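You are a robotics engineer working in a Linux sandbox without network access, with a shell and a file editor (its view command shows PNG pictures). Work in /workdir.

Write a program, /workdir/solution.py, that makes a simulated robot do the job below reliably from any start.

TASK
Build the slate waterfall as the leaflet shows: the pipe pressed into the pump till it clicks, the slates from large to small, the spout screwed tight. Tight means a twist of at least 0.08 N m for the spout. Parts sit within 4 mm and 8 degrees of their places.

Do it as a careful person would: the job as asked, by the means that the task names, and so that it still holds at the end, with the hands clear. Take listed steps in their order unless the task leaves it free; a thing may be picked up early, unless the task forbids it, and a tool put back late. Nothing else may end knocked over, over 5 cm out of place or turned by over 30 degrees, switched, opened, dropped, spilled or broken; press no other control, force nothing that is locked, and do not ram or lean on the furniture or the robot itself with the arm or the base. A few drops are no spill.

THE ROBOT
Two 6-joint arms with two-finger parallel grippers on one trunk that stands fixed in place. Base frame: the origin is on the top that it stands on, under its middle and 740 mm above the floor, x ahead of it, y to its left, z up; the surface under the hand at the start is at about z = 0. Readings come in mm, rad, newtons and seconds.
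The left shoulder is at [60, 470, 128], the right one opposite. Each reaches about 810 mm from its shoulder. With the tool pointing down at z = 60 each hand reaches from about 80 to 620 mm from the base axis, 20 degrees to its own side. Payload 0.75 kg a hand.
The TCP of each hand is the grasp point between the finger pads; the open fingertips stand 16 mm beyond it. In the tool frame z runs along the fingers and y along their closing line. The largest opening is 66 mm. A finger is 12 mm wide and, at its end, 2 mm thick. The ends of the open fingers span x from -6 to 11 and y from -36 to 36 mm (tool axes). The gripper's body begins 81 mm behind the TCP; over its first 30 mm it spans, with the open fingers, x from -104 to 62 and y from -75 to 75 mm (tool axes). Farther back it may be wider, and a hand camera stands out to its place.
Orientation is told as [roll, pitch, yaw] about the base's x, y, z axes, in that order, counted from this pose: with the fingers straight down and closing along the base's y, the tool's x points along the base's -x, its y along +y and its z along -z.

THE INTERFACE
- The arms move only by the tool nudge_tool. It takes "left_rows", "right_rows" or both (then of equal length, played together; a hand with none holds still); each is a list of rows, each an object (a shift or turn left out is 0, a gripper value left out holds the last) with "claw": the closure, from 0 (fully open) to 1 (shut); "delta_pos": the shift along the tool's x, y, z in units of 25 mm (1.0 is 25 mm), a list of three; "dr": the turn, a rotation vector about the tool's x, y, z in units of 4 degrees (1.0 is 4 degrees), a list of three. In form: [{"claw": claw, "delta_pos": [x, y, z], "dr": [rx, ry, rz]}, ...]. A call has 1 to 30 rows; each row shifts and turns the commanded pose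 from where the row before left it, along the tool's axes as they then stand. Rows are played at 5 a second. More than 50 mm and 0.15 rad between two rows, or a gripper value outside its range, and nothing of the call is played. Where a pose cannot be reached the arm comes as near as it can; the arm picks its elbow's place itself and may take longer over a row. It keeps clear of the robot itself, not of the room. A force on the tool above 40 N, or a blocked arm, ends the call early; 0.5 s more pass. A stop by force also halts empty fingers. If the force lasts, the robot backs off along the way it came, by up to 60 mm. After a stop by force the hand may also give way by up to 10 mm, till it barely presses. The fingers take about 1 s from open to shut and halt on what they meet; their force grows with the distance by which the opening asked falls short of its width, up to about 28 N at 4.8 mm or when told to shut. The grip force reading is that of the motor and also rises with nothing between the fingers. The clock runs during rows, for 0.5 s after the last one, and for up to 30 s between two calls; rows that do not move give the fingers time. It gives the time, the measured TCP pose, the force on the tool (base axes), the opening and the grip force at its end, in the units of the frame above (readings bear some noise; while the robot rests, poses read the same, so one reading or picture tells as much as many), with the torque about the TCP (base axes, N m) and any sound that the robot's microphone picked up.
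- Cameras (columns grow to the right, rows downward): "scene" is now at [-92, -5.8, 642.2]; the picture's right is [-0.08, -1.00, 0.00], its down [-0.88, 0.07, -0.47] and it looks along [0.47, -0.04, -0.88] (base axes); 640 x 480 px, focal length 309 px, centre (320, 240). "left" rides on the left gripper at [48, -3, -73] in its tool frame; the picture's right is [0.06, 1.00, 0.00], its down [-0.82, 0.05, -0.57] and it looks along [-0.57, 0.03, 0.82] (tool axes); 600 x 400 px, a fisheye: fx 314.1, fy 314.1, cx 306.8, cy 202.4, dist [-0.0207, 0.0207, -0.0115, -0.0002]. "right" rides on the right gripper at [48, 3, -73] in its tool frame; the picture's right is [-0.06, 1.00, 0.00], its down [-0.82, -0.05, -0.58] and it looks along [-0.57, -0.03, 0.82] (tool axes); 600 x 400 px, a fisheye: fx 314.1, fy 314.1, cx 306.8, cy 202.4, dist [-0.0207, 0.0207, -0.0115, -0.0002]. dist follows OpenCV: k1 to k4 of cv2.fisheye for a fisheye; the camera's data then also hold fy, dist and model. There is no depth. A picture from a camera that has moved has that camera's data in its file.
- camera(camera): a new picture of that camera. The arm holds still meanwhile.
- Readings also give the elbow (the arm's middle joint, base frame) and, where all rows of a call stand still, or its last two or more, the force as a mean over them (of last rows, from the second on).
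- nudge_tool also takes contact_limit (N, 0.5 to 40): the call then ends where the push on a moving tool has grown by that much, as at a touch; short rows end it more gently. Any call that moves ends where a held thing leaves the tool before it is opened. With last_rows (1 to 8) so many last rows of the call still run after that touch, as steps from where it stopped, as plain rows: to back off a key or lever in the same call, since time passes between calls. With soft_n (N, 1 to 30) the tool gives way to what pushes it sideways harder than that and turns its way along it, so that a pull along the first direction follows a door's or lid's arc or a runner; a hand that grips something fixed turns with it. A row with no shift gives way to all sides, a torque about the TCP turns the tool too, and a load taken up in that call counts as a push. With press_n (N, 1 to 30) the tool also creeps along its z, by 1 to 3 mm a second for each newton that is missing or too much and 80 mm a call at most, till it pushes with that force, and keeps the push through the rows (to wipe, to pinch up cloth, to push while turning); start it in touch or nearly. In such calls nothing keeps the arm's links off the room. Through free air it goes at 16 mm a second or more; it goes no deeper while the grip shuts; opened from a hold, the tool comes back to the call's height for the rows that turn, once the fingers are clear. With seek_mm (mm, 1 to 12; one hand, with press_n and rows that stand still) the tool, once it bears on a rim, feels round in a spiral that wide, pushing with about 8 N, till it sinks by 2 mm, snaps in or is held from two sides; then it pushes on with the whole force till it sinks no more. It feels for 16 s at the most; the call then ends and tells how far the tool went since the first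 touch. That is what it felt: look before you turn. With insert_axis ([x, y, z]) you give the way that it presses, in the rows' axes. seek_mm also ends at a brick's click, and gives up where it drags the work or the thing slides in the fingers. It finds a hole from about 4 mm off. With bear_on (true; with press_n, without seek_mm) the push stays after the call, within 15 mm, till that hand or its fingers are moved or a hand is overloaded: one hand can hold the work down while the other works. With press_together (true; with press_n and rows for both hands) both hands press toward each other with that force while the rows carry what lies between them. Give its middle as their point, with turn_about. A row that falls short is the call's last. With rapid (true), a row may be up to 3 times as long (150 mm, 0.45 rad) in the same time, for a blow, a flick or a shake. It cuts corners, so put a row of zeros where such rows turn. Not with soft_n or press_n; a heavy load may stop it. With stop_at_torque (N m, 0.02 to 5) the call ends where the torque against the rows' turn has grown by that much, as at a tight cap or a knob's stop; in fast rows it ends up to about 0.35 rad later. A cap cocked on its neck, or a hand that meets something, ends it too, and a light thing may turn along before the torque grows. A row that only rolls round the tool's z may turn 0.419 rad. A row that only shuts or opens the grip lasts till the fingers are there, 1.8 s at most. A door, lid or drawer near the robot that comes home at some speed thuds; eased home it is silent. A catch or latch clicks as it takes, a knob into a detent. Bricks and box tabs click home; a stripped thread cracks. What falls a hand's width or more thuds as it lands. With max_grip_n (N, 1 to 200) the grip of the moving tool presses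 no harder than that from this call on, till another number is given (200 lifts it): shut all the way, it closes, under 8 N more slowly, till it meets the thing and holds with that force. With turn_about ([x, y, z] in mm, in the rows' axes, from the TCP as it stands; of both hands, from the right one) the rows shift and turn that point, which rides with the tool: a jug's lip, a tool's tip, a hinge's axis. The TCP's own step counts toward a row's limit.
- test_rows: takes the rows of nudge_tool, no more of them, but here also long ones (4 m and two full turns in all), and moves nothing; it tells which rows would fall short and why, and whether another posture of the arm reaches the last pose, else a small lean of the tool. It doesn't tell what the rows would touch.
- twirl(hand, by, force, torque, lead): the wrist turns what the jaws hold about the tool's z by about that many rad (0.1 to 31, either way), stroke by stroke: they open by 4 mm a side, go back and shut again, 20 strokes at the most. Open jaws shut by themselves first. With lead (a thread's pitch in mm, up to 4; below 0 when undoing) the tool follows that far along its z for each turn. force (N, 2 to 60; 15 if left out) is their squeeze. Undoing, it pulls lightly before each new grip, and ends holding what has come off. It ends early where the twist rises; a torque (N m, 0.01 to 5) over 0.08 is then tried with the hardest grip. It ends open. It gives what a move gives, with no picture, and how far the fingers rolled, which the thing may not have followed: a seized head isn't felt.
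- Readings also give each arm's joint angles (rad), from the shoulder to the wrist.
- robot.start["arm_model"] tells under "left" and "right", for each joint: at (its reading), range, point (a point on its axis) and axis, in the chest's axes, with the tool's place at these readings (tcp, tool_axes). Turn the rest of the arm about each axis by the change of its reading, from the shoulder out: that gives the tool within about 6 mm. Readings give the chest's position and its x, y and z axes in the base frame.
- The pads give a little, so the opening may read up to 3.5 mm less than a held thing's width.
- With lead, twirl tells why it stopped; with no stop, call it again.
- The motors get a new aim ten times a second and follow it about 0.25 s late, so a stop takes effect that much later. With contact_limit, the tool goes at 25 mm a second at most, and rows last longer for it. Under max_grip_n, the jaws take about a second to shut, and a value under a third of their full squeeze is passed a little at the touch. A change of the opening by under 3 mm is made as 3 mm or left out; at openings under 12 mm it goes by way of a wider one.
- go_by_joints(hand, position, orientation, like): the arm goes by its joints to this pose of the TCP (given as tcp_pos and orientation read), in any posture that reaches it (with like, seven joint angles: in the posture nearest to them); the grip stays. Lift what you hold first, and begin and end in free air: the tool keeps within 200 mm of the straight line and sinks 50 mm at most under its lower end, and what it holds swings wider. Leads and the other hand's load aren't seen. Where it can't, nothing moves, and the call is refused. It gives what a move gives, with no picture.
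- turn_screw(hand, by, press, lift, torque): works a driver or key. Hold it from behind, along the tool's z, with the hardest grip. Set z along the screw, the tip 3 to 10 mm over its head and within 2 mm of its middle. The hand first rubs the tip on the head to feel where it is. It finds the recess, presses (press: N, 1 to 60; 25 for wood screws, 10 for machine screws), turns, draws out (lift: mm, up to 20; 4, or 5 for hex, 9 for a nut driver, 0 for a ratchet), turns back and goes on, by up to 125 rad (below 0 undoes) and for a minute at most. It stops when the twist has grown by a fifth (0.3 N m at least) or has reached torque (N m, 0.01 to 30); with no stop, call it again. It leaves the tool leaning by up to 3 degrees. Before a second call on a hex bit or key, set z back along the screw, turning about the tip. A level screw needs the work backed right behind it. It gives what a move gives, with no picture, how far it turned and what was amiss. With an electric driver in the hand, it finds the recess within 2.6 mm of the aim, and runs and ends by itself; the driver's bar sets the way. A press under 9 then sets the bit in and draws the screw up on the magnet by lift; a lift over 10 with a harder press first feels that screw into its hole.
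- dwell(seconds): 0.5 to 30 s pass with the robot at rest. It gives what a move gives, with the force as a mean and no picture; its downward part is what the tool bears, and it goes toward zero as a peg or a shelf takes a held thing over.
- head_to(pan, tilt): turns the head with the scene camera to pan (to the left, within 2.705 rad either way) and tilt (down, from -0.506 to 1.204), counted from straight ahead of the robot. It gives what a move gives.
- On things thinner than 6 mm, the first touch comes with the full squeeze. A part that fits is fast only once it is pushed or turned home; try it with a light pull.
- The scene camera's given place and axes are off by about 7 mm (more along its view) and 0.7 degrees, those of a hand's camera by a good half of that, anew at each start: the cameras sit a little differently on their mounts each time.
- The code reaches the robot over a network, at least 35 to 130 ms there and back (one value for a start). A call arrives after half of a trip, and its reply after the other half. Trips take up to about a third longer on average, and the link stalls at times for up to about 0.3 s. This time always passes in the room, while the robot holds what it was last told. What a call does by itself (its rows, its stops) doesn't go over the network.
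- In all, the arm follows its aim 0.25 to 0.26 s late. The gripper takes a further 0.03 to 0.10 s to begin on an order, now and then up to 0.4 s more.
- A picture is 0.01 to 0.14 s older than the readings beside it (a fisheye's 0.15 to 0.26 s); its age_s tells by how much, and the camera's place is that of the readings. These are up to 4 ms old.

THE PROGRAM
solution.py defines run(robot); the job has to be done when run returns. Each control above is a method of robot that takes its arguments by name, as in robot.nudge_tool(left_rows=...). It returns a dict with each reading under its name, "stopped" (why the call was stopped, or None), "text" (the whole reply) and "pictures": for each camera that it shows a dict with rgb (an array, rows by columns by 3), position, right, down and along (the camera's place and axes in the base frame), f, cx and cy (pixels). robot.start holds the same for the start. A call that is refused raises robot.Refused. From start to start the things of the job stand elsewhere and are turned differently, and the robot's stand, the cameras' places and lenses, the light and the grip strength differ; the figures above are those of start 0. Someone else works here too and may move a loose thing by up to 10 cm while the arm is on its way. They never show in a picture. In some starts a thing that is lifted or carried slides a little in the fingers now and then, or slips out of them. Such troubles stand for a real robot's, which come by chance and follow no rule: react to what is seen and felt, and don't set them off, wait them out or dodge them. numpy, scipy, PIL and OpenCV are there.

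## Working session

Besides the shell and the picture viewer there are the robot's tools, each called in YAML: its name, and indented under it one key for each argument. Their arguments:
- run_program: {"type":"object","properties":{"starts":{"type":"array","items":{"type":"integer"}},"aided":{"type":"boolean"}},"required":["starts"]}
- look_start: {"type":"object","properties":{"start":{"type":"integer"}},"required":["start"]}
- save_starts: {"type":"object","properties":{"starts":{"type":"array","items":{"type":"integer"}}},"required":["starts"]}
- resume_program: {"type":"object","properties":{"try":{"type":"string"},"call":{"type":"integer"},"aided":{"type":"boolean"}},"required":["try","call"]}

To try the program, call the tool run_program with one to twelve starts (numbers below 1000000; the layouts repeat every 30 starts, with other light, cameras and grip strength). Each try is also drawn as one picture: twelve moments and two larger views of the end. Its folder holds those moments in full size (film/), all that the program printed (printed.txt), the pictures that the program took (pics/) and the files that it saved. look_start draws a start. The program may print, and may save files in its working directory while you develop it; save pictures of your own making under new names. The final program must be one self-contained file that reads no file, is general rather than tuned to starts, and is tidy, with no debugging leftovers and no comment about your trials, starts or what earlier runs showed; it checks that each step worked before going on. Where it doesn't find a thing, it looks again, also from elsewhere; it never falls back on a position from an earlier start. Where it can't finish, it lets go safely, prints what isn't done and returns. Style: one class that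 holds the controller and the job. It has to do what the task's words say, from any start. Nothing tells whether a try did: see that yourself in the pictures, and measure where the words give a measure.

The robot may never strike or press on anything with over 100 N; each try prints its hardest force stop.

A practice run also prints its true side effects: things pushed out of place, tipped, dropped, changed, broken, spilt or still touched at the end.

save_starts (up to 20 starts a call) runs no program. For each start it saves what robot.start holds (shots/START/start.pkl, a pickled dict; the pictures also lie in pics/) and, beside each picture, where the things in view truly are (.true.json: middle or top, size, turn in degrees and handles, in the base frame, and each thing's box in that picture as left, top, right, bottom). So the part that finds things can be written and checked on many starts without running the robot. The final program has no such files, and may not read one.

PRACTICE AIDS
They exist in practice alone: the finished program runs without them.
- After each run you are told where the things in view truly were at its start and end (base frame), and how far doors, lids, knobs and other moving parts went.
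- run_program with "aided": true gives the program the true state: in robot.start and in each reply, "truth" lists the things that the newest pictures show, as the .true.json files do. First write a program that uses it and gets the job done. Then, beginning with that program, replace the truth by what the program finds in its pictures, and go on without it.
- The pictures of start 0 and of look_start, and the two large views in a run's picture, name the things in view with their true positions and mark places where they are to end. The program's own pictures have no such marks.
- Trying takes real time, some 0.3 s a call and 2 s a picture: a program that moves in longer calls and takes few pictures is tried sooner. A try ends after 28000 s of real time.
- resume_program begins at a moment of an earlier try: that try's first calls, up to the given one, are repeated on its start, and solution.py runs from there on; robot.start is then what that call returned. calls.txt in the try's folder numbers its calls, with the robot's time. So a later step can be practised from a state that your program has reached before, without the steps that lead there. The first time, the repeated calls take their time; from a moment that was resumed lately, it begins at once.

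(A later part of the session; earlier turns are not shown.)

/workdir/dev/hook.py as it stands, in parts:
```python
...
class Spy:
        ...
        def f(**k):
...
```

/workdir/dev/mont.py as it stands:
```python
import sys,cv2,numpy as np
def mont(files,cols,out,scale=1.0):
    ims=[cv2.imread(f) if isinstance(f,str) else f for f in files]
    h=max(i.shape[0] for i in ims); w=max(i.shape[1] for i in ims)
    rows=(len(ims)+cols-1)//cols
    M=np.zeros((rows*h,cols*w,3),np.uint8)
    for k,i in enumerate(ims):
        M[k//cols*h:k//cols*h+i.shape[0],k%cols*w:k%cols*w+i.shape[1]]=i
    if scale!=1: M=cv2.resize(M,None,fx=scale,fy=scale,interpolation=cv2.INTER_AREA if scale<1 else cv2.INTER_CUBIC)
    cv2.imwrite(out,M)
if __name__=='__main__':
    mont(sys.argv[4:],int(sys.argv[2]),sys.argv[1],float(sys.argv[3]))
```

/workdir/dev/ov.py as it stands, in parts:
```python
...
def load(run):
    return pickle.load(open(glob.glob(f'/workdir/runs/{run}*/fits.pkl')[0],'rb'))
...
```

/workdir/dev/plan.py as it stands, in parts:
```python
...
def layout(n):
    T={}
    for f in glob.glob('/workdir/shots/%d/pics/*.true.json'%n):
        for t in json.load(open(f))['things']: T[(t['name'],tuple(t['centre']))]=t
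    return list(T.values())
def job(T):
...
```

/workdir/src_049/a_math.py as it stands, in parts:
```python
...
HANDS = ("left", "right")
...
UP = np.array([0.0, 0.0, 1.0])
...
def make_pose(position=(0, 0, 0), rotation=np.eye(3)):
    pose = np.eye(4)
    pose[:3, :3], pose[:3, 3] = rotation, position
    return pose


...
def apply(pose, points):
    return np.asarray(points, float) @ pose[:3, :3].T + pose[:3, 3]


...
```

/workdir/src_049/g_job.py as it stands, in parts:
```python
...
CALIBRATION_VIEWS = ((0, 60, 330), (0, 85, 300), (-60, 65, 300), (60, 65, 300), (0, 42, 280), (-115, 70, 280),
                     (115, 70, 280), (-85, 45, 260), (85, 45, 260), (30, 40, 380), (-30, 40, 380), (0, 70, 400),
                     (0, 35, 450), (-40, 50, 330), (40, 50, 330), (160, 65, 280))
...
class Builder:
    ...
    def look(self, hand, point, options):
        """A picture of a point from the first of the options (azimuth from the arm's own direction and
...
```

View /workdir/view/a.png

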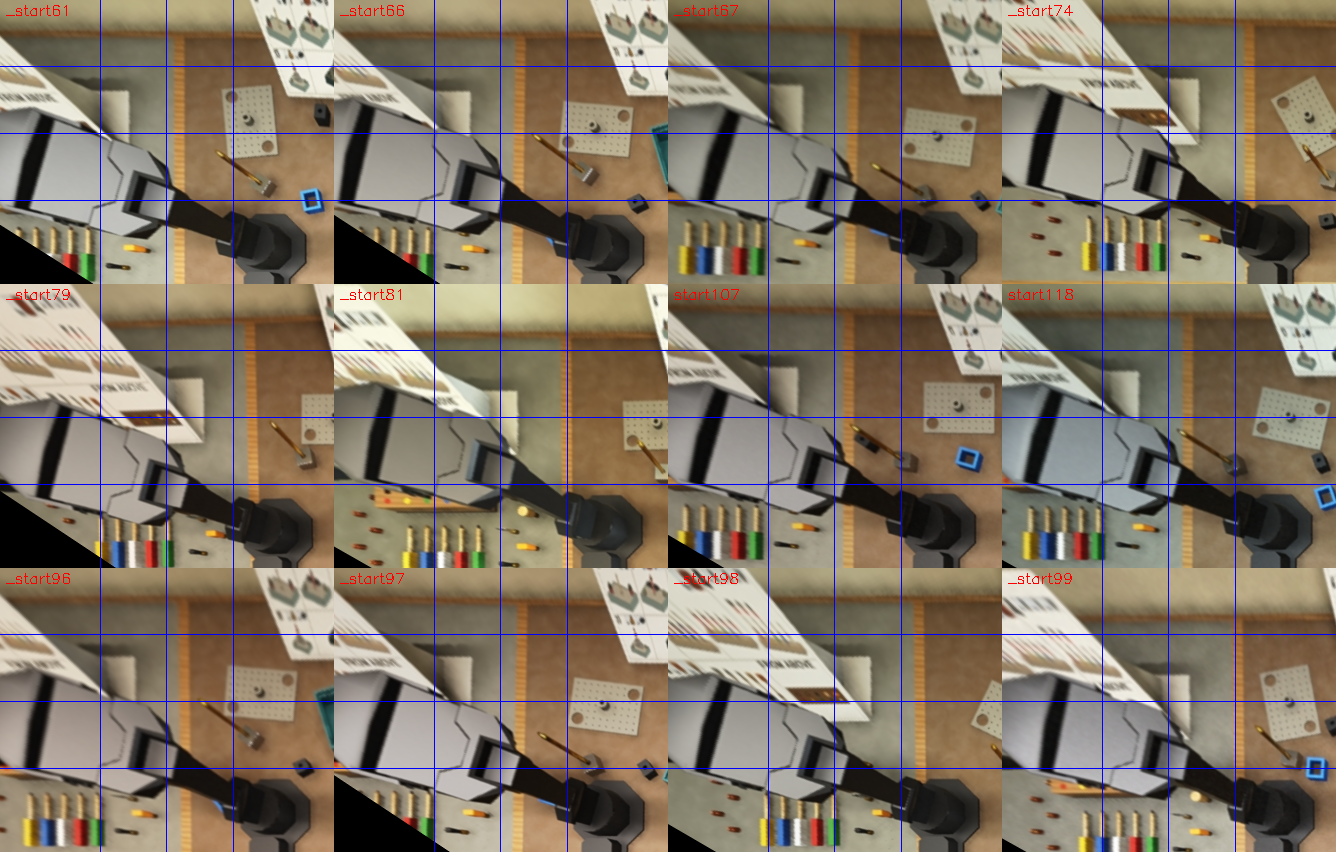

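```bash
cd /workdir; for s in 97 107; do echo "#### $s"; grep -vE "steps|check_hold|lower|enter|check_guide" runs/049_start$s/log.txt | cut -c1-200 | tail -22; done; cd dev; cat > t.py <<'E'
from ov import *
for run in ('049_start97','049_start107'):
    F,I=load(run)
    print(run,[(i,round(f['t']),f['who'][:5],round(f['support'],2),round(f['seen'],2)) for i,f in enumerate(F) if f['views'][0][1]=='right'][:60])
E
python3 t.py | sed 's/np.float..//g'; cat ../src/e_adjust.py
```

```text
#### 97
 603 TROUBLE in confirm the right hand's views of the basin don't agree
 603 recover 
 623 survey -> leaflets [array([518.5, 210.6]), array([ 506.6, -680.3])] middle(155,-269)0.96 large(413,220)0.95 smallest(288,-161)0.95 small(617,-122)0.94 largest(439,-79)0.93 spout(182,-54)0.88 spac
 623 install ======== cup
 654 TROUBLE in confirm the right hand's views of the basin don't agree
 654 recover 
 674 survey -> leaflets [array([518.5, 210.6]), array([ 506.6, -680.3])] middle(155,-269)0.96 smallest(285,-163)0.95 large(413,220)0.95 small(617,-122)0.94 largest(439,-79)0.93 spout(182,-54)0.88 spac
 674 install ======== cup
 707 TROUBLE in confirm the right hand's views of the basin don't agree
 707 recover 
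 726 survey -> leaflets [array([518.5, 210.6]), array([ 506.6, -680.3])] middle(154,-269)0.97 smallest(285,-163)0.95 large(413,220)0.95 small(617,-122)0.94 largest(439,-79)0.93 spout(182,-54)0.88 spac
 726 install ======== cup
 758 TROUBLE in confirm the right hand's views of the basin don't agree
 758 recover 
 778 survey -> leaflets [array([518.5, 210.6]), array([ 506.6, -680.3])] middle(154,-269)0.97 smallest(285,-163)0.95 large(413,220)0.95 small(617,-122)0.94 largest(439,-79)0.93 spacer(405,108)0.88 spo
 778 install ======== cup
 810 TROUBLE in confirm the right hand's views of the basin don't agree
 810 recover 
 830 survey -> leaflets [array([518.5, 210.6]), array([ 506.6, -680.3])] middle(154,-269)0.97 smallest(285,-163)0.95 large(413,220)0.95 small(617,-122)0.94 largest(439,-79)0.93 spacer(405,108)0.88 spo
 830 install ======== cup
 862 TROUBLE in confirm the right hand's views of the basin don't agree
 862 recover 
#### 107
 229 TROUBLE in confirm the right hand's views of the basin don't agree
 229 recover 
 247 survey -> leaflets [array([527.9, 206.3]), array([ 529.2, -687.3])] largest(191,107)0.97 jacket(272,385)0.97 spacer(141,10)0.97 middle(154,-126)0.97 deck(432,421)0.96 large(374,-14)0.95 small(161
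 247 install ======== pump
 274 TROUBLE in confirm the right hand's views of the basin don't agree
 274 recover 
 292 survey -> leaflets [array([527.9, 206.3]), array([ 529.2, -687.3])] middle(154,-126)0.97 largest(191,107)0.97 jacket(272,385)0.97 spacer(141,10)0.97 small(157,-302)0.96 deck(432,421)0.96 large(37
 292 install ======== pump
 319 TROUBLE in confirm the right hand's views of the basin don't agree
 319 recover 
 336 survey -> leaflets [array([527.9, 206.3]), array([ 529.2, -687.3])] middle(154,-126)0.97 largest(191,107)0.97 jacket(272,385)0.97 spacer(141,10)0.97 small(157,-302)0.96 deck(432,421)0.96 large(37
 336 install ======== pump
 364 TROUBLE in confirm the right hand's views of the basin don't agree
 364 recover 
 382 survey -> leaflets [array([527.9, 206.3]), array([ 529.2, -687.3])] middle(154,-126)0.97 largest(191,107)0.97 jacket(272,385)0.97 spacer(141,10)0.97 small(157,-302)0.96 deck(432,421)0.96 large(37
 382 install ======== pump
 409 TROUBLE in confirm the right hand's views of the basin don't agree
 409 recover 
 426 survey -> leaflets [array([527.9, 206.3]), array([ 529.2, -687.3])] largest(187,108)0.98 middle(154,-126)0.97 jacket(272,385)0.97 spacer(141,10)0.97 small(157,-302)0.96 deck(432,421)0.96 large(37
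 426 install ======== pump
 454 TROUBLE in confirm the right hand's views of the basin don't agree
 454 recover 
049_start97 [(123, 531, 'sight', (0.98), 0.67), (124, 531, 'sight', (0.98), 0.67), (125, 531, 'sight', (0.98), 0.67), (126, 536, 'sight', (0.85), 0.64), (127, 536, 'sight', (0.99), 0.65), (128, 536, 'sight', (0.99), 0.65), (129, 540, 'sight', (0.98), 0.82), (130, 540, 'sight', (0.98), 0.82), (131, 540, 'sight', (0.98), 0.82), (132, 540, 'sight', (0.98), 0.82), (133, 545, 'sight', (0.96), 0.67), (134, 545, 'sight', (0.99), 0.67), (135, 545, 'sight', (0.96), 0.67), (136, 551, 'sight', (0.84), 0.62), (137, 551, 'sight', (0.92), 0.61), (138, 551, 'calib', (0.99), 0.67), (139, 551, 'calib', (0.99), 0.65), (140, 551, 'calib', (0.98), 0.82), (141, 551, 'calib', (0.99), 0.67), (142, 551, 'calib', (0.93), 0.61), (143, 584, 'sight', (0.98), 0.62), (144, 584, 'sight', (0.98), 0.62), (145, 584, 'sight', (0.98), 0.62), (146, 588, 'sight', (0.84), 0.65), (147, 588, 'sight', (0.84), 0.64), (148, 588, 'sight', (0.97), 0.64), (149, 588, 'sight', (0.97), 0.64), (150, 592, 'sight', (0.99), 0.83), (151, 592, 'sight', (0.99), 0.83), (152, 592, 'sight', (0.99), 0.83), (153, 592, 'sight', (0.99), 0.83), (154, 597, 'sight', (0.97), 0.68), (155, 597, 'sight', (0.97), 0.68), (156, 597, 'sight', (0.97), 0.68), (157, 597, 'sight', (0.97), 0.68), (158, 603, 'sight', (0.82), 0.63), (159, 603, 'sight', (0.93), 0.64), (160, 603, 'sight', (0.87), 0.35), (161, 603, 'calib', (0.99), 0.62), (162, 603, 'calib', (0.98), 0.64), (163, 603, 'calib', (0.99), 0.83), (164, 603, 'calib', (0.97), 0.68), (165, 603, 'calib', (0.93), 0.64), (166, 635, 'sight', (0.98), 0.65), (167, 635, 'sight', (0.98), 0.65), (168, 635, 'sight', (0.98), 0.65), (169, 640, 'sight', (0.83), 0.62), (170, 640, 'sight', (0.84), 0.62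), (171, 640, 'sight', (0.98), 0.63), (172, 640, 'sight', (0.98), 0.63), (173, 644, 'sight', (0.99), 0.83), (174, 644, 'sight', (0.99), 0.83), (175, 644, 'sight', (0.99), 0.83), (176, 644, 'sight', (0.99), 0.83), (177, 648, 'sight', (0.95), 0.66), (178, 648, 'sight', (0.96), 0.66), (179, 648, 'sight', (0.95), 0.66), (180, 648, 'sight', (0.95), 0.66), (181, 654, 'sight', (0.82), 0.64), (182, 654, 'sight', (0.91), 0.63)]
049_start107 [(35, 159, 'sight', (0.97), 0.72), (36, 163, 'sight', (0.88), 0.94), (37, 163, 'sight', (0.88), 0.94), (38, 168, 'sight', (0.91), 0.73), (39, 168, 'sight', (0.91), 0.73), (40, 172, 'sight', (0.85), 0.95), (41, 172, 'sight', (0.84), 0.95), (42, 172, 'sight', (0.84), 0.95), (43, 172, 'sight', (0.85), 0.95), (44, 172, 'calib', (0.97), 0.72), (45, 172, 'calib', (0.88), 0.94), (46, 172, 'calib', (0.92), 0.73), (47, 172, 'calib', (0.85), 0.95), (48, 216, 'sight', (0.95), 0.72), (49, 216, 'sight', (0.95), 0.72), (50, 220, 'sight', (0.86), 0.92), (51, 220, 'sight', (0.86), 0.92), (52, 225, 'sight', (0.91), 0.71), (53, 225, 'sight', (0.9), 0.71), (54, 229, 'sight', (0.86), 0.97), (55, 229, 'sight', (0.86), 0.97), (56, 229, 'sight', (0.85), 0.97), (57, 229, 'sight', (0.86), 0.97), (58, 229, 'calib', (0.95), 0.72), (59, 229, 'calib', (0.86), 0.92), (60, 229, 'calib', (0.9), 0.71), (61, 229, 'calib', (0.86), 0.97), (62, 260, 'sight', (0.96), 0.73), (63, 260, 'sight', (0.97), 0.73), (64, 265, 'sight', (0.87), 0.91), (65, 265, 'sight', (0.87), 0.91), (66, 270, 'sight', (0.92), 0.71), (67, 270, 'sight', (0.92), 0.71), (68, 274, 'sight', (0.85), 0.96), (69, 274, 'sight', (0.85), 0.96), (70, 274, 'sight', (0.85), 0.96), (71, 274, 'sight', (0.85), 0.96), (72, 274, 'calib', (0.96), 0.73), (73, 274, 'calib', (0.88), 0.91), (74, 274, 'calib', (0.92), 0.71), (75, 274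, 'calib', (0.85), 0.96), (76, 305, 'sight', (0.82), 0.67), (77, 305, 'sight', (0.96), 0.73), (78, 310, 'sight', (0.86), 0.92), (79, 310, 'sight', (0.86), 0.92), (80, 315, 'sight', (0.91), 0.72), (81, 315, 'sight', (0.91), 0.72), (82, 319, 'sight', (0.87), 0.94), (83, 319, 'sight', (0.87), 0.94), (84, 319, 'sight', (0.87), 0.94), (85, 319, 'sight', (0.86), 0.94), (86, 319, 'calib', (0.96), 0.73), (87, 319, 'calib', (0.86), 0.92), (88, 319, 'calib', (0.91), 0.72), (89, 319, 'calib', (0.87), 0.94), (90, 350, 'sight', (0.96), 0.73), (91, 350, 'sight', (0.96), 0.73), (92, 354, 'sight', (0.89), 0.92), (93, 354, 'sight', (0.89), 0.92), (94, 360, 'sight', (0.92), 0.71)]
# ---------------------------------------------------------------- calibration from the hands' pictures
# A site is a place where a thing has stood still (x, y, z, yaw). A sighting holds the edges of the
# thing as one hand saw them there. Sites and both arms' calibrations are solved for together.

def make_site(pose, doubt=15.0):
    place = np.r_[pose[:2, 3], 0, yaw_of(pose)]
    return Record(place=place, prior=place.copy(), spread=np.array([doubt, doubt, 0.2, doubt / 100]))


def make_sighting(match, site, worth=12):
    """`worth` is the number of independent half-pixel measurements that all of its edges count for."""
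    good = np.flatnonzero(match.agree > 0)
    good = good[::len(good) // 60 + 1]
    view = match.view
    return Record(hand=view.hand, q=view.q, mount=view.mount, lens=view.lens, site=site, points=match.points[good],
                  uv=match.uv[good], normals=match.normals[good],
                  weight=match.agree[good] * worth / max(match.agree[good].sum(), worth) / 0.5 ** 2)


def adjust(sightings, calibration):
    """Updates the calibration of one hand, and the sites that it saw, in place."""
    hand, lens, mount = sightings[0].hand, sightings[0].lens, sightings[0].mount
    sites = list({id(s.site): s.site for s in sightings}.values())
    counts = [len(s.uv) for s in sightings]
    row_view = np.repeat(np.arange(len(sightings)), counts)
    row_site = np.repeat([[id(site) for site in sites].index(id(s.site)) for s in sightings], counts)
    q = np.array([s.q for s in sightings])
    points, uv, normals, weight = (np.concatenate([getattr(s, key) for s in sightings])
                                   for key in ("points", "uv", "normals", "weight"))
    prior, spread = (np.array([getattr(site, key) for site in sites]) for key in ("prior", "spread"))
    size = len(CALIBRATION_SPREAD)

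    def misfit(arm, places):
        tcp, axes = true_tool(hand, q, arm * CALIBRATION_SPREAD)
        place = prior + places * spread
        world = np.einsum("nij,nj->ni", turn(2, place[:, 3])[row_site], points) + place[row_site, :3]
        local = np.einsum("nji,nj->ni", axes[row_view], world - tcp[row_view])
        seen = project(lens, apply(inverse(true_mount(mount, arm * CALIBRATION_SPREAD)), local))
        return ((seen - uv) * normals).sum(1)

    arm, places = calibration / CALIBRATION_SPREAD, (np.array([site.place for site in sites]) - prior) / spread
    for width in (20, 4, 1.5, 1.0):
        errors = misfit(arm, places)
        slopes = np.zeros((len(errors), size + places.size))
        for k, axis in enumerate(np.eye(size)):
            slopes[:, k] = (misfit(arm + 1e-3 * axis, places) - errors) * 1e3
        for k, axis in enumerate(np.eye(4)):
            slopes[np.arange(len(errors)), size + 4 * row_site + k] = (misfit(arm, places + 1e-3 * axis) - errors) * 1e3
        weights = weight / (1 + (errors / width) ** 2)
        normal = slopes.T @ (slopes * weights[:, None]) + np.eye(slopes.shape[1])
        step = -np.linalg.solve(normal, slopes.T @ (weights * errors) + np.r_[arm, places.ravel()])
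        arm, places = arm + step[:size], places + step[size:].reshape(-1, 4)
    calibration[:] = arm * CALIBRATION_SPREAD
    for site, place in zip(sites, prior + places * spread):
        site.place = place
    errors = np.split(misfit(arm, places), np.cumsum(counts)[:-1])
    return [math.sqrt(np.mean(part ** 2)) for part in errors]
```

```bash
cd /workdir/dev; cat ed.py; cat > t.py <<'E'
from plan import *
def feas(s,hand,opt):
    s.travel=lambda h,q: True; s.picture=lambda h: 1
    s.arms[hand].mount=make_pose((48,-3,-73))
    return s.look(hand,apply(s.basin.pose,30*UP),[opt])
OPT=[(a,e,d) for d in (280,350,430) for e in (25,35,48,62) for a in (0,20,-20,40,-40)]
C=np.zeros(len(OPT)); out=[]
for n in range(2,30):
    s=job(layout(n))
    for hand in HANDS:
        k=sum(bool(feas(s,hand,o)) for o in CALIBRATION_VIEWS); out.append('%d%s:%d'%(n,hand[0],k))
        if k<7: C+=[bool(feas(s,hand,o)) for o in OPT]
print(' '.join(out)); print([(o,int(c)) for o,c in zip(OPT,C) if c>=C.max()-1],C.max())
E
python3 t.py
```

```text
def sub(path, old, new, count=1):
    s=open(path).read()
    assert s.count(old)>=1, (path, old)
    open(path,'w').write(s.replace(old,new,count))
def between(path, a, b, new):
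    s=open(path).read(); i=s.index(a); j=s.index(b,i) if b else len(s)
    open(path,'w').write(s[:i]+new+s[j:])
A,B,C,D,E,F,G=['/workdir/src/'+n+'.py' for n in 'a_math b_edges c_parts d_find e_adjust f_space g_job'.split()]
H='/workdir/dev/hook.py'
2l:13 2r:11 3l:10 3r:11 4l:7 4r:14 5l:16 5r:6 6l:15 6r:4 7l:15 7r:4 8l:7 8r:13 9l:14 9r:7 10l:11 10r:11 11l:15 11r:7 12l:11 12r:11 13l:16 13r:7 14l:11 14r:11 15l:16 15r:1 16l:15 16r:7 17l:16 17r:4 18l:14 18r:7 19l:11 19r:7 20l:12 20r:12 21l:15 21r:7 22l:14 22r:7 23l:15 23r:7 24l:15 24r:7 25l:14 25r:7 26l:11 26r:11 27l:11 27r:14 28l:16 28r:7 29l:14 29r:11
[((0, 25, 280), 5), ((20, 25, 280), 5), ((-20, 25, 280), 4), ((40, 25, 280), 4), ((0, 35, 280), 5), ((20, 35, 280), 5), ((-20, 35, 280), 5), ((40, 35, 280), 4), ((0, 48, 280), 4), ((0, 25, 350), 5), ((20, 25, 350), 5), ((-20, 25, 350), 4), ((40, 25, 350), 5), ((0, 35, 350), 5), ((20, 35, 350), 5), ((-20, 35, 350), 5), ((40, 35, 350), 4), ((0, 48, 350), 4), ((20, 48, 350), 4), ((-20, 48, 350), 4), ((0, 25, 430), 5), ((20, 25, 430), 5), ((-20, 25, 430), 5), ((40, 25, 430), 5), ((0, 35, 430), 5), ((20, 35, 430), 5), ((-20, 35, 430), 5), ((40, 35, 430), 4), ((0, 48, 430), 4), ((20, 48, 430), 4), ((-20, 48, 430), 4)] 5.0
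```

```bash
cd /workdir; grep -h "out of reach\|short" runs/04[2-9]*/log.txt | sed -E 's/^ *[0-9]+ //; s/[0-9.]+ mm/# mm/; s/row [0-9, ]+/row #/g' | cut -c1-170 | sort | uniq -c | sort -rn | head; W=200 ./lg 049_start98 "stroke|tighten|TROUBLE|insert -> False|FAULT" | tail -60
```

```text
     40 REPLY nudge_tool None ["left hand out of reach, approached as far as the arm can: row #(row #: the arm would meet the robot's body; short by # mm and 0.0 rad)", 'stops so
      2 REPLY nudge_tool None ["left hand out of reach, approached as far as the arm can: row #(row #: the arm would meet the robot's body; short by # mm and 0.0 rad)"]
      1 REPLY nudge_tool None ['left hand out of reach, approached as far as the arm can: row #(row #: joint 5 at its end (1 is at the shoulder); short by # mm and 0.017 rad)']
      1 REPLY nudge_tool None ["left hand out of reach, approached as far as the arm can: row #(row #: the arm would meet the robot's body; short by # mm and 0.017 rad)", 'stops 
      1 REPLY nudge_tool None ["left hand out of reach, approached as far as the arm can: row #(row #: the arm can't take that pose from this posture; short by # mm and 0.07 rad)
 257 TROUBLE in pick the jacket isn't where it was
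 764 insert -> False rel (-0.1 0.0 5.3 y0.1 t0.1)
 781 insert -> False rel (0.1 0.1 5.3 y0.3 t0.2)
 798 insert -> False rel (-0.4 -0.3 5.0 y-0.0 t0.1)
 800 TROUBLE in place the cup doesn't go into its place
 881 insert -> False rel (-0.6 -0.6 5.0 y-0.2 t0.1)
 898 insert -> False rel (-0.2 0.1 5.1 y0.2 t0.0)
1723 review -> FAULT sits off its place
1872 stroke -> 6 7 7 4 3 7 5 10 6 7 7 9
1896 stroke -> 2 -2 -6 0 -5 -1 -2 -1 2 2 -2 -2
1920 stroke -> -2 3 3 1 0 -0 1 -2 1 2 7 5
1943 stroke -> 2 -4 1 -1 5 -0 2 -0 4 2 5 7
1967 stroke -> 2 7 0 1 1 -0 6 1 -1 5 4 4
1991 stroke -> 1 1 -0 -1 4 1 1 -1 6 3 3 4
2006 stroke -> 4 -1 5
2016 stroke -> 3
2025 stroke -> 5
2034 stroke -> 0
2042 stroke -> 0
2051 stroke -> 1
2060 stroke -> 4
2068 stroke -> -2
2077 stroke -> -1
2086 stroke -> 4
2093 tighten -> False
2093 TROUBLE in complete the spout isn't tight
2143 stroke -> 7 10 5 8 7 6 5 5 7 2 6 6
2167 stroke -> 5 -0 2 5 6 0 3 5 8 7 3 5
2191 stroke -> 1 -0 4 4 5 -1 4 3 4 6 1 5
2214 stroke -> 1 2 1 5 5 -0 4 6 1 -1 2 6
2238 stroke -> 8 6 4 5 1 4 5 7 1 4 15 17
2252 stroke -> 20 29
2260 tighten -> True
```

```bash
cd /workdir; W=250 ./lg 049_start98 | awk '($1>735 && $1<800) || ($1>1690 && $1<1860)' | grep -v "check_guide"; cd dev; cat > t.py <<'E'
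from lib import *
S=pickle.load(open('/workdir/runs/049_start98/steps.pkl','rb'))
print(' '.join('%.0f:%.1f,%.1f,%.1f|%.0f'%(s['t'],*s['miss'],s['force'][2]) for s in S if 1968<s['t']<2060))
print(' '.join('%.0f:%.1f,%.1f,%.1f|%.0f'%(s['t'],*s['miss'],s['force'][2]) for s in S if 2214<s['t']<2260))
E
python3 t.py
```

```text
 739 check_hold -> #193 sup 0.76 moved [-0.5  0.4 -0.6] [-0.1 -0.1  0. ] at (418.1 -213.8 97.7 y-0.3 t0.4) w36.7
 739 pick -> width 36.7
 739 place right
 749 check_hold -> #194 sup 0.76 moved [-0.  0. -0.] [ 0. -0. -0.] at (380.4 -108.7 120.5 y137.2 t0.1) w36.7
 752 check_hold -> #195 sup 0.76 moved [-0. -0. -0.] [-0.  0. -0.] at (380.4 -109.2 81.4 y137.2 t0.2) w36.7
 757 lower -> 76:1.2,-0.5,3.0|0 70:0.4,-1.0,-0.9|2 65:0.9,-0.4,-1.7|2 61:-0.3,0.1,-2.2|-1 58:0.3,-0.5,-0.2|1
 760 enter -> True after 4 steps: 57:0.9,-0.1,0.5|2 54:-0.9,1.0,-0.1|2 50:-0.2,-0.0,-0.8|2 47:0.1,-0.1,0.2|1
 764 lower -> 40:-0.4,0.1,0.8|2 34:-0.2,-0.3,-0.5|1 31:-0.5,-0.1,0.1|1 28:0.4,0.3,0.3|3 25:0.0,-0.0,3.3|5
 764 insert -> False rel (-0.1 0.0 5.3 y0.1 t0.1)
 769 check_hold -> #198 sup 0.76 moved [-0.  0. -0.] [-0. -0.  0.] at (380.7 -109.9 81.1 y137.3 t0.4) w36.7
 773 lower -> 76:1.0,-1.1,0.6|2 70:0.3,-1.0,-0.4|2 65:-0.0,-0.2,-0.0|1 61:-0.2,-0.0,-1.4|1 58:-0.6,-0.3,-1.8|-1
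 777 enter -> True after 4 steps: 57:0.2,-0.3,0.6|-2 54:0.1,-0.1,0.8|1 50:-0.6,-0.1,0.7|1 47:-0.4,-0.1,-1.8|1
 781 lower -> 40:0.6,-0.0,0.9|2 34:0.4,0.4,0.6|2 31:-0.5,-0.1,0.1|2 28:-0.1,0.1,0.3|4 25:-0.2,0.0,3.3|8
 781 insert -> False rel (0.1 0.1 5.3 y0.3 t0.2)
 786 check_hold -> #201 sup 0.79 moved [-0.  0.  0.] [-0.  0. -0.] at (381.3 -108.5 82.4 y137.2 t0.3) w36.7
 790 lower -> 76:1.2,-0.6,-0.9|2 70:0.9,-1.2,-0.1|2 65:0.8,-0.5,-0.2|1 61:0.6,-0.8,-0.1|2 58:-0.6,0.5,-0.6|2
 794 enter -> True after 4 steps: 57:0.0,-1.2,-1.4|-1 54:-0.9,-0.2,-0.5|2 50:-0.7,-0.8,-1.2|1 48:-0.6,-0.1,-1.8|-1
 798 lower -> 40:-0.7,0.1,0.7|2 34:-0.1,-0.0,1.3|2 31:0.1,-0.3,0.3|3 28:0.5,-0.0,0.4|2 25:0.5,-0.1,3.0|6
 798 insert -> False rel (-0.4 -0.3 5.0 y-0.0 t0.1)
1693 lower -> CONTACT 164:-0.0,-0.7,1.0|2 161:0.0,-1.3,2.9|5 158:1.2,-0.3,5.9|12
1693 insert -> True rel (-1.1 0.4 0.9 y0.0 t0.7)
1710 fit#392 measure built pipe sup 0.47 seen 0.24 n28 moved [ 0.  -0.   0.4] [ 0.2  0.3 -0. ] rel (0.7 -0.7 26.3 y149.9 t0.4)
1710 fit#393 measure deck sup 0.97 seen 0.37 n230 moved [ 0.3 -0.1 -0.6] [0.1 0.1 0.1] rel (0.9 -0.6 45.4 y0.1 t0.1)
1710 fit#394 measure smallest slate sup 0.81 seen 0.78 n56 moved [-3.2 -2.2  0.1] [-0.7  1.1  3. ] rel (2.6 -3.0 163.1 y93.0 t1.3)
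1710 inspect -> right basin (332.4 -34.2 0.1 y92.4 t0.0) true waterfall basin [325.0, -33.0, 28.0] y-87
1723 fit#400 measure built pipe sup 0.49 seen 0.24 n27 moved [ 0.1 -0.  -0.1] [-0.1  0.6 -0. ] rel (0.7 -0.7 25.8 y149.9 t0.7)
1723 fit#401 measure deck sup 0.96 seen 0.38 n229 moved [ 0.6  0.  -0.5] [-0.   0.1  0.1] rel (0.9 -0.6 45.4 y0.1 t0.1)
1723 fit#402 measure smallest slate sup 0.79 seen 0.80 n59 moved [-2.8 -3.4  0.2] [-0.8  0.8  3.2] rel (2.6 -3.0 163.2 y93.2 t1.2)
1723 inspect -> right basin (332.4 -34.3 0.1 y92.4 t0.0) true waterfall basin [325.0, -33.0, 28.0] y-87
1723 review -> FAULT sits off its place
1723 plan_regrip -> right lean 24 w 40 cost 1.6 from (335.3 -31.6 163.2 y5.6 t1.2) to (332.7 -35.1 163.0 y2.4 t0.0)
1723 pick smallest slate right lean 24 w 40 cost 1.6 from (335.3 -31.6 163.2 y5.6 t1.2) to (332.7 -35.1 163.0 y2.4 t0.0)
1729 fit#403 approach smallest slate sup 0.79 seen 0.73 n49 moved [0.  0.1 0. ] [ 0.   0.  -0.2]
1735 steps 212:-0.6,0.1,-0.7|1 202:-0.9,0.8,-1.3|1 194:-0.5,0.1,-1.1|1 187:0.8,-0.8,0.6|2 181:-0.5,-0.2,-1.1|2 176:0.2,-0.2,-1.3|2 172:0.1,1.2,-1.1|1
1741 check_hold -> #404 sup 0.75 moved [-0.6  0.1 -0.7] [-0.9 -0.2 -0.7] at (334.9 -30.8 207.2 y4.8 t0.6) w39.0
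1741 pick -> width 39.0
1741 place right
1745 check_hold -> #405 sup 0.65 moved [0. 0. 0.] [-0. -0. -0.] at (331.3 -35.2 208.7 y2.7 t0.4) w39.0
1749 lower -> 198:-2.4,0.5,-2.1|2 192:-0.8,0.3,-1.2|2 187:-0.1,0.3,1.3|2 183:0.1,-0.0,-0.7|1 180:0.2,0.6,0.4|2
1755 enter -> True after 7 steps: 179:-0.2,0.1,-1.5|1 176:-0.3,-0.3,-0.3|-1 172:0.5,0.9,0.0|1 170:0.3,0.3,2.4|1 177:-1.0,-0.0,-2.3|-3 174:-0.8,-0.1,0.2|1 170:-0.5,0.1,-2.9|2
1757 lower -> CONTACT 164:0.4,-0.4,0.9|2 161:1.3,-0.0,1.5|7 158:0.4,-0.3,4.7|4
1757 insert -> True rel (0.4 -0.3 -0.3 y-0.1 t0.5)
1774 fit#413 measure built pipe sup 0.70 seen 0.24 n28 moved [-0.   0.  -0.1] [-0.3 -0.2  0. ] rel (0.7 -0.7 25.8 y149.9 t0.4)
1774 fit#414 measure deck sup 0.97 seen 0.35 n210 moved [ 0.3  0.2 -0.7] [0.  0.1 0.1] rel (1.0 -0.7 45.3 y0.1 t0.1)
1774 fit#415 measure smallest slate sup 0.85 seen 0.82 n61 moved [ 0.4 -1.3  0.6] [-0.5  0.2 -1.1] rel (-0.5 -2.1 163.6 y-91.1 t0.5)
1774 inspect -> right basin (332.3 -34.2 0.0 y92.4 t0.0) true waterfall basin [325.0, -33.0, 28.0] y-87
1774 review -> None
1774 install ======== spout
1779 confirm -> True right spout (249.2 -419.1 0.0 y0.0 t0.0) 1.91 #416 true spout [242.0, -418.0, 15.0] y39
1779 pick spout right lean 24 w 25 cost 0.7 from (249.2 -419.1 0.0 y-75.0 t0.0) to (334.1 -33.4 180.0 y62.4 t0.0)
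1789 fit#417 approach spout sup 0.76 seen 1.00 n102 moved [-0.7  0.2  0. ] [0. 0. 0.]
1796 steps 48:-1.4,0.0,-0.9|2 38:-0.1,0.4,-0.4|2 30:-0.1,-0.5,0.1|2 23:0.3,-0.2,0.2|2 17:-0.7,0.4,0.3|3 12:-0.1,-0.6,-0.1|2 8:0.6,0.4,0.2|2
1802 check_hold -> #418 sup 0.81 moved [-0.5  0.3  0. ] [-0.  -0.9 -0. ] at (248.4 -417.7 100.6 y-74.8 t0.6) w23.8
1802 pick -> width 23.8
1802 place right
1811 check_hold -> #419 sup 0.83 moved [-0. -0. -0.] [ 0. -0.  0.] at (334.1 -31.3 207.7 y62.5 t0.3) w23.8
1816 lower -> 208:1.0,-0.6,-2.4|1 202:0.8,-0.7,-1.0|3 197:-0.2,0.3,0.7|2 193:-0.6,0.1,-0.2|1 190:0.1,0.2,-1.6|1
1819 enter -> True after 4 steps: 189:0.4,-0.5,-1.6|1 186:0.0,-0.9,-2.9|1 182:0.4,-0.3,0.3|1 180:-0.7,-0.7,0.4|-0
1820 lower -> CONTACT 178:0.2,0.5,1.9|4 175:1.5,2.7,5.1|10
1820 insert -> True rel (3.1 -0.1 7.1 y-0.1 t1.1)
1836 fit#427 measure built pipe sup 0.00 seen 0.00 n0 moved [0. 0. 0.] [0. 0. 0.] rel (0.7 -0.7 26.0 y149.9 t0.0)
1836 fit#428 measure deck sup 0.97 seen 0.34 n205 moved [ 0.2 -0.3 -0.6] [0.2 0.  0.1] rel (0.9 -1.0 45.4 y0.1 t0.2)
1836 fit#429 measure spout sup 0.36 seen 0.85 n90 moved [ 0.2 -0.7 -1.1] [-0.1  0.  -0. ] rel (0.6 -1.4 171.9 y-30.0 t0.1)
1836 fit#430 measure spout sup 0.91 seen 1.00 n105 moved [ 1.  -1.3  0.4] [ 0.1  0.  -0. ] rel (0.9 -2.4 180.5 y-30.0 t0.1)
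1836 inspect -> right basin (332.0 -34.2 -0.0 y92.4 t0.0) true waterfall basin [325.0, -33.0, 28.0] y-87
1836 review -> None
1836 plan_regrip -> right lean 24 w 25 cost 4.4 from (334.4 -33.2 180.4 y62.4 t0.1) to False
1845 fit#431 approach spout sup 0.91 seen 1.00 n106 moved [-0.3 -0.1  0.1] [0. 0. 0.]
1973:2.0,1.3,-1.2|2 1974:1.0,1.3,-0.6|3 1977:1.1,1.3,-0.8|2 1978:1.2,1.5,-0.9|3 1979:1.3,1.4,-1.0|2 1980:1.0,1.0,-0.9|3 1981:1.0,1.5,-0.9|2 1982:1.2,1.5,-0.9|2 1983:1.1,1.4,-0.7|-0 1984:1.6,1.1,-0.9|-0 1985:0.9,1.3,-1.4|1 1986:1.7,1.7,-1.3|2 1987:1.0,1.4,-1.2|-1 1988:0.8,1.5,-1.2|-1 1997:0.6,1.8,0.4|1 1998:1.1,2.6,0.7|2 2001:0.8,2.1,0.3|3 2002:0.7,2.2,0.0|3 2003:1.3,2.2,0.1|4 2009:1.2,2.8,-0.3|2 2010:0.1,3.5,-0.7|2 2013:0.9,3.2,-0.8|3 2018:0.6,1.6,0.5|-0 2019:0.7,4.0,1.7|3 2022:1.2,4.0,1.6|4 2027:0.4,2.1,-0.9|2 2028:-0.3,2.9,-0.6|2 2031:-0.2,3.1,-0.5|2 2036:0.1,2.4,0.3|2 2036:0.2,2.8,1.0|3 2040:0.0,2.9,-0.1|3 2044:0.6,2.2,-0.2|1 2045:-0.0,3.1,-1.1|3 2048:-0.3,3.0,-1.5|2 2053:-0.8,1.7,0.1|1 2054:-0.5,3.4,1.3|2 2057:-0.3,2.6,1.3|2
2220:0.1,-0.1,-2.5|2 2221:-0.2,0.5,-0.8|1 2225:-0.6,-0.1,-1.2|3 2226:-0.2,-0.3,-1.1|3 2227:0.0,-0.1,-1.2|1 2228:0.2,-0.8,-1.2|2 2229:-0.1,-0.7,-1.3|2 2230:-0.2,-0.6,-0.6|-3 2231:-0.3,-0.3,-1.3|0 2232:-0.1,-0.0,-1.0|-0 2233:-0.1,-0.2,-1.1|-0 2234:-0.1,-0.5,-1.2|0 2235:-0.3,-0.3,-1.2|-1 2236:-0.7,-0.3,-1.4|-1 2244:0.8,1.9,-0.3|3 2245:0.1,-0.9,-2.2|2 2248:-0.6,0.0,-2.5|2 2249:-1.6,1.0,-2.7|2
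```

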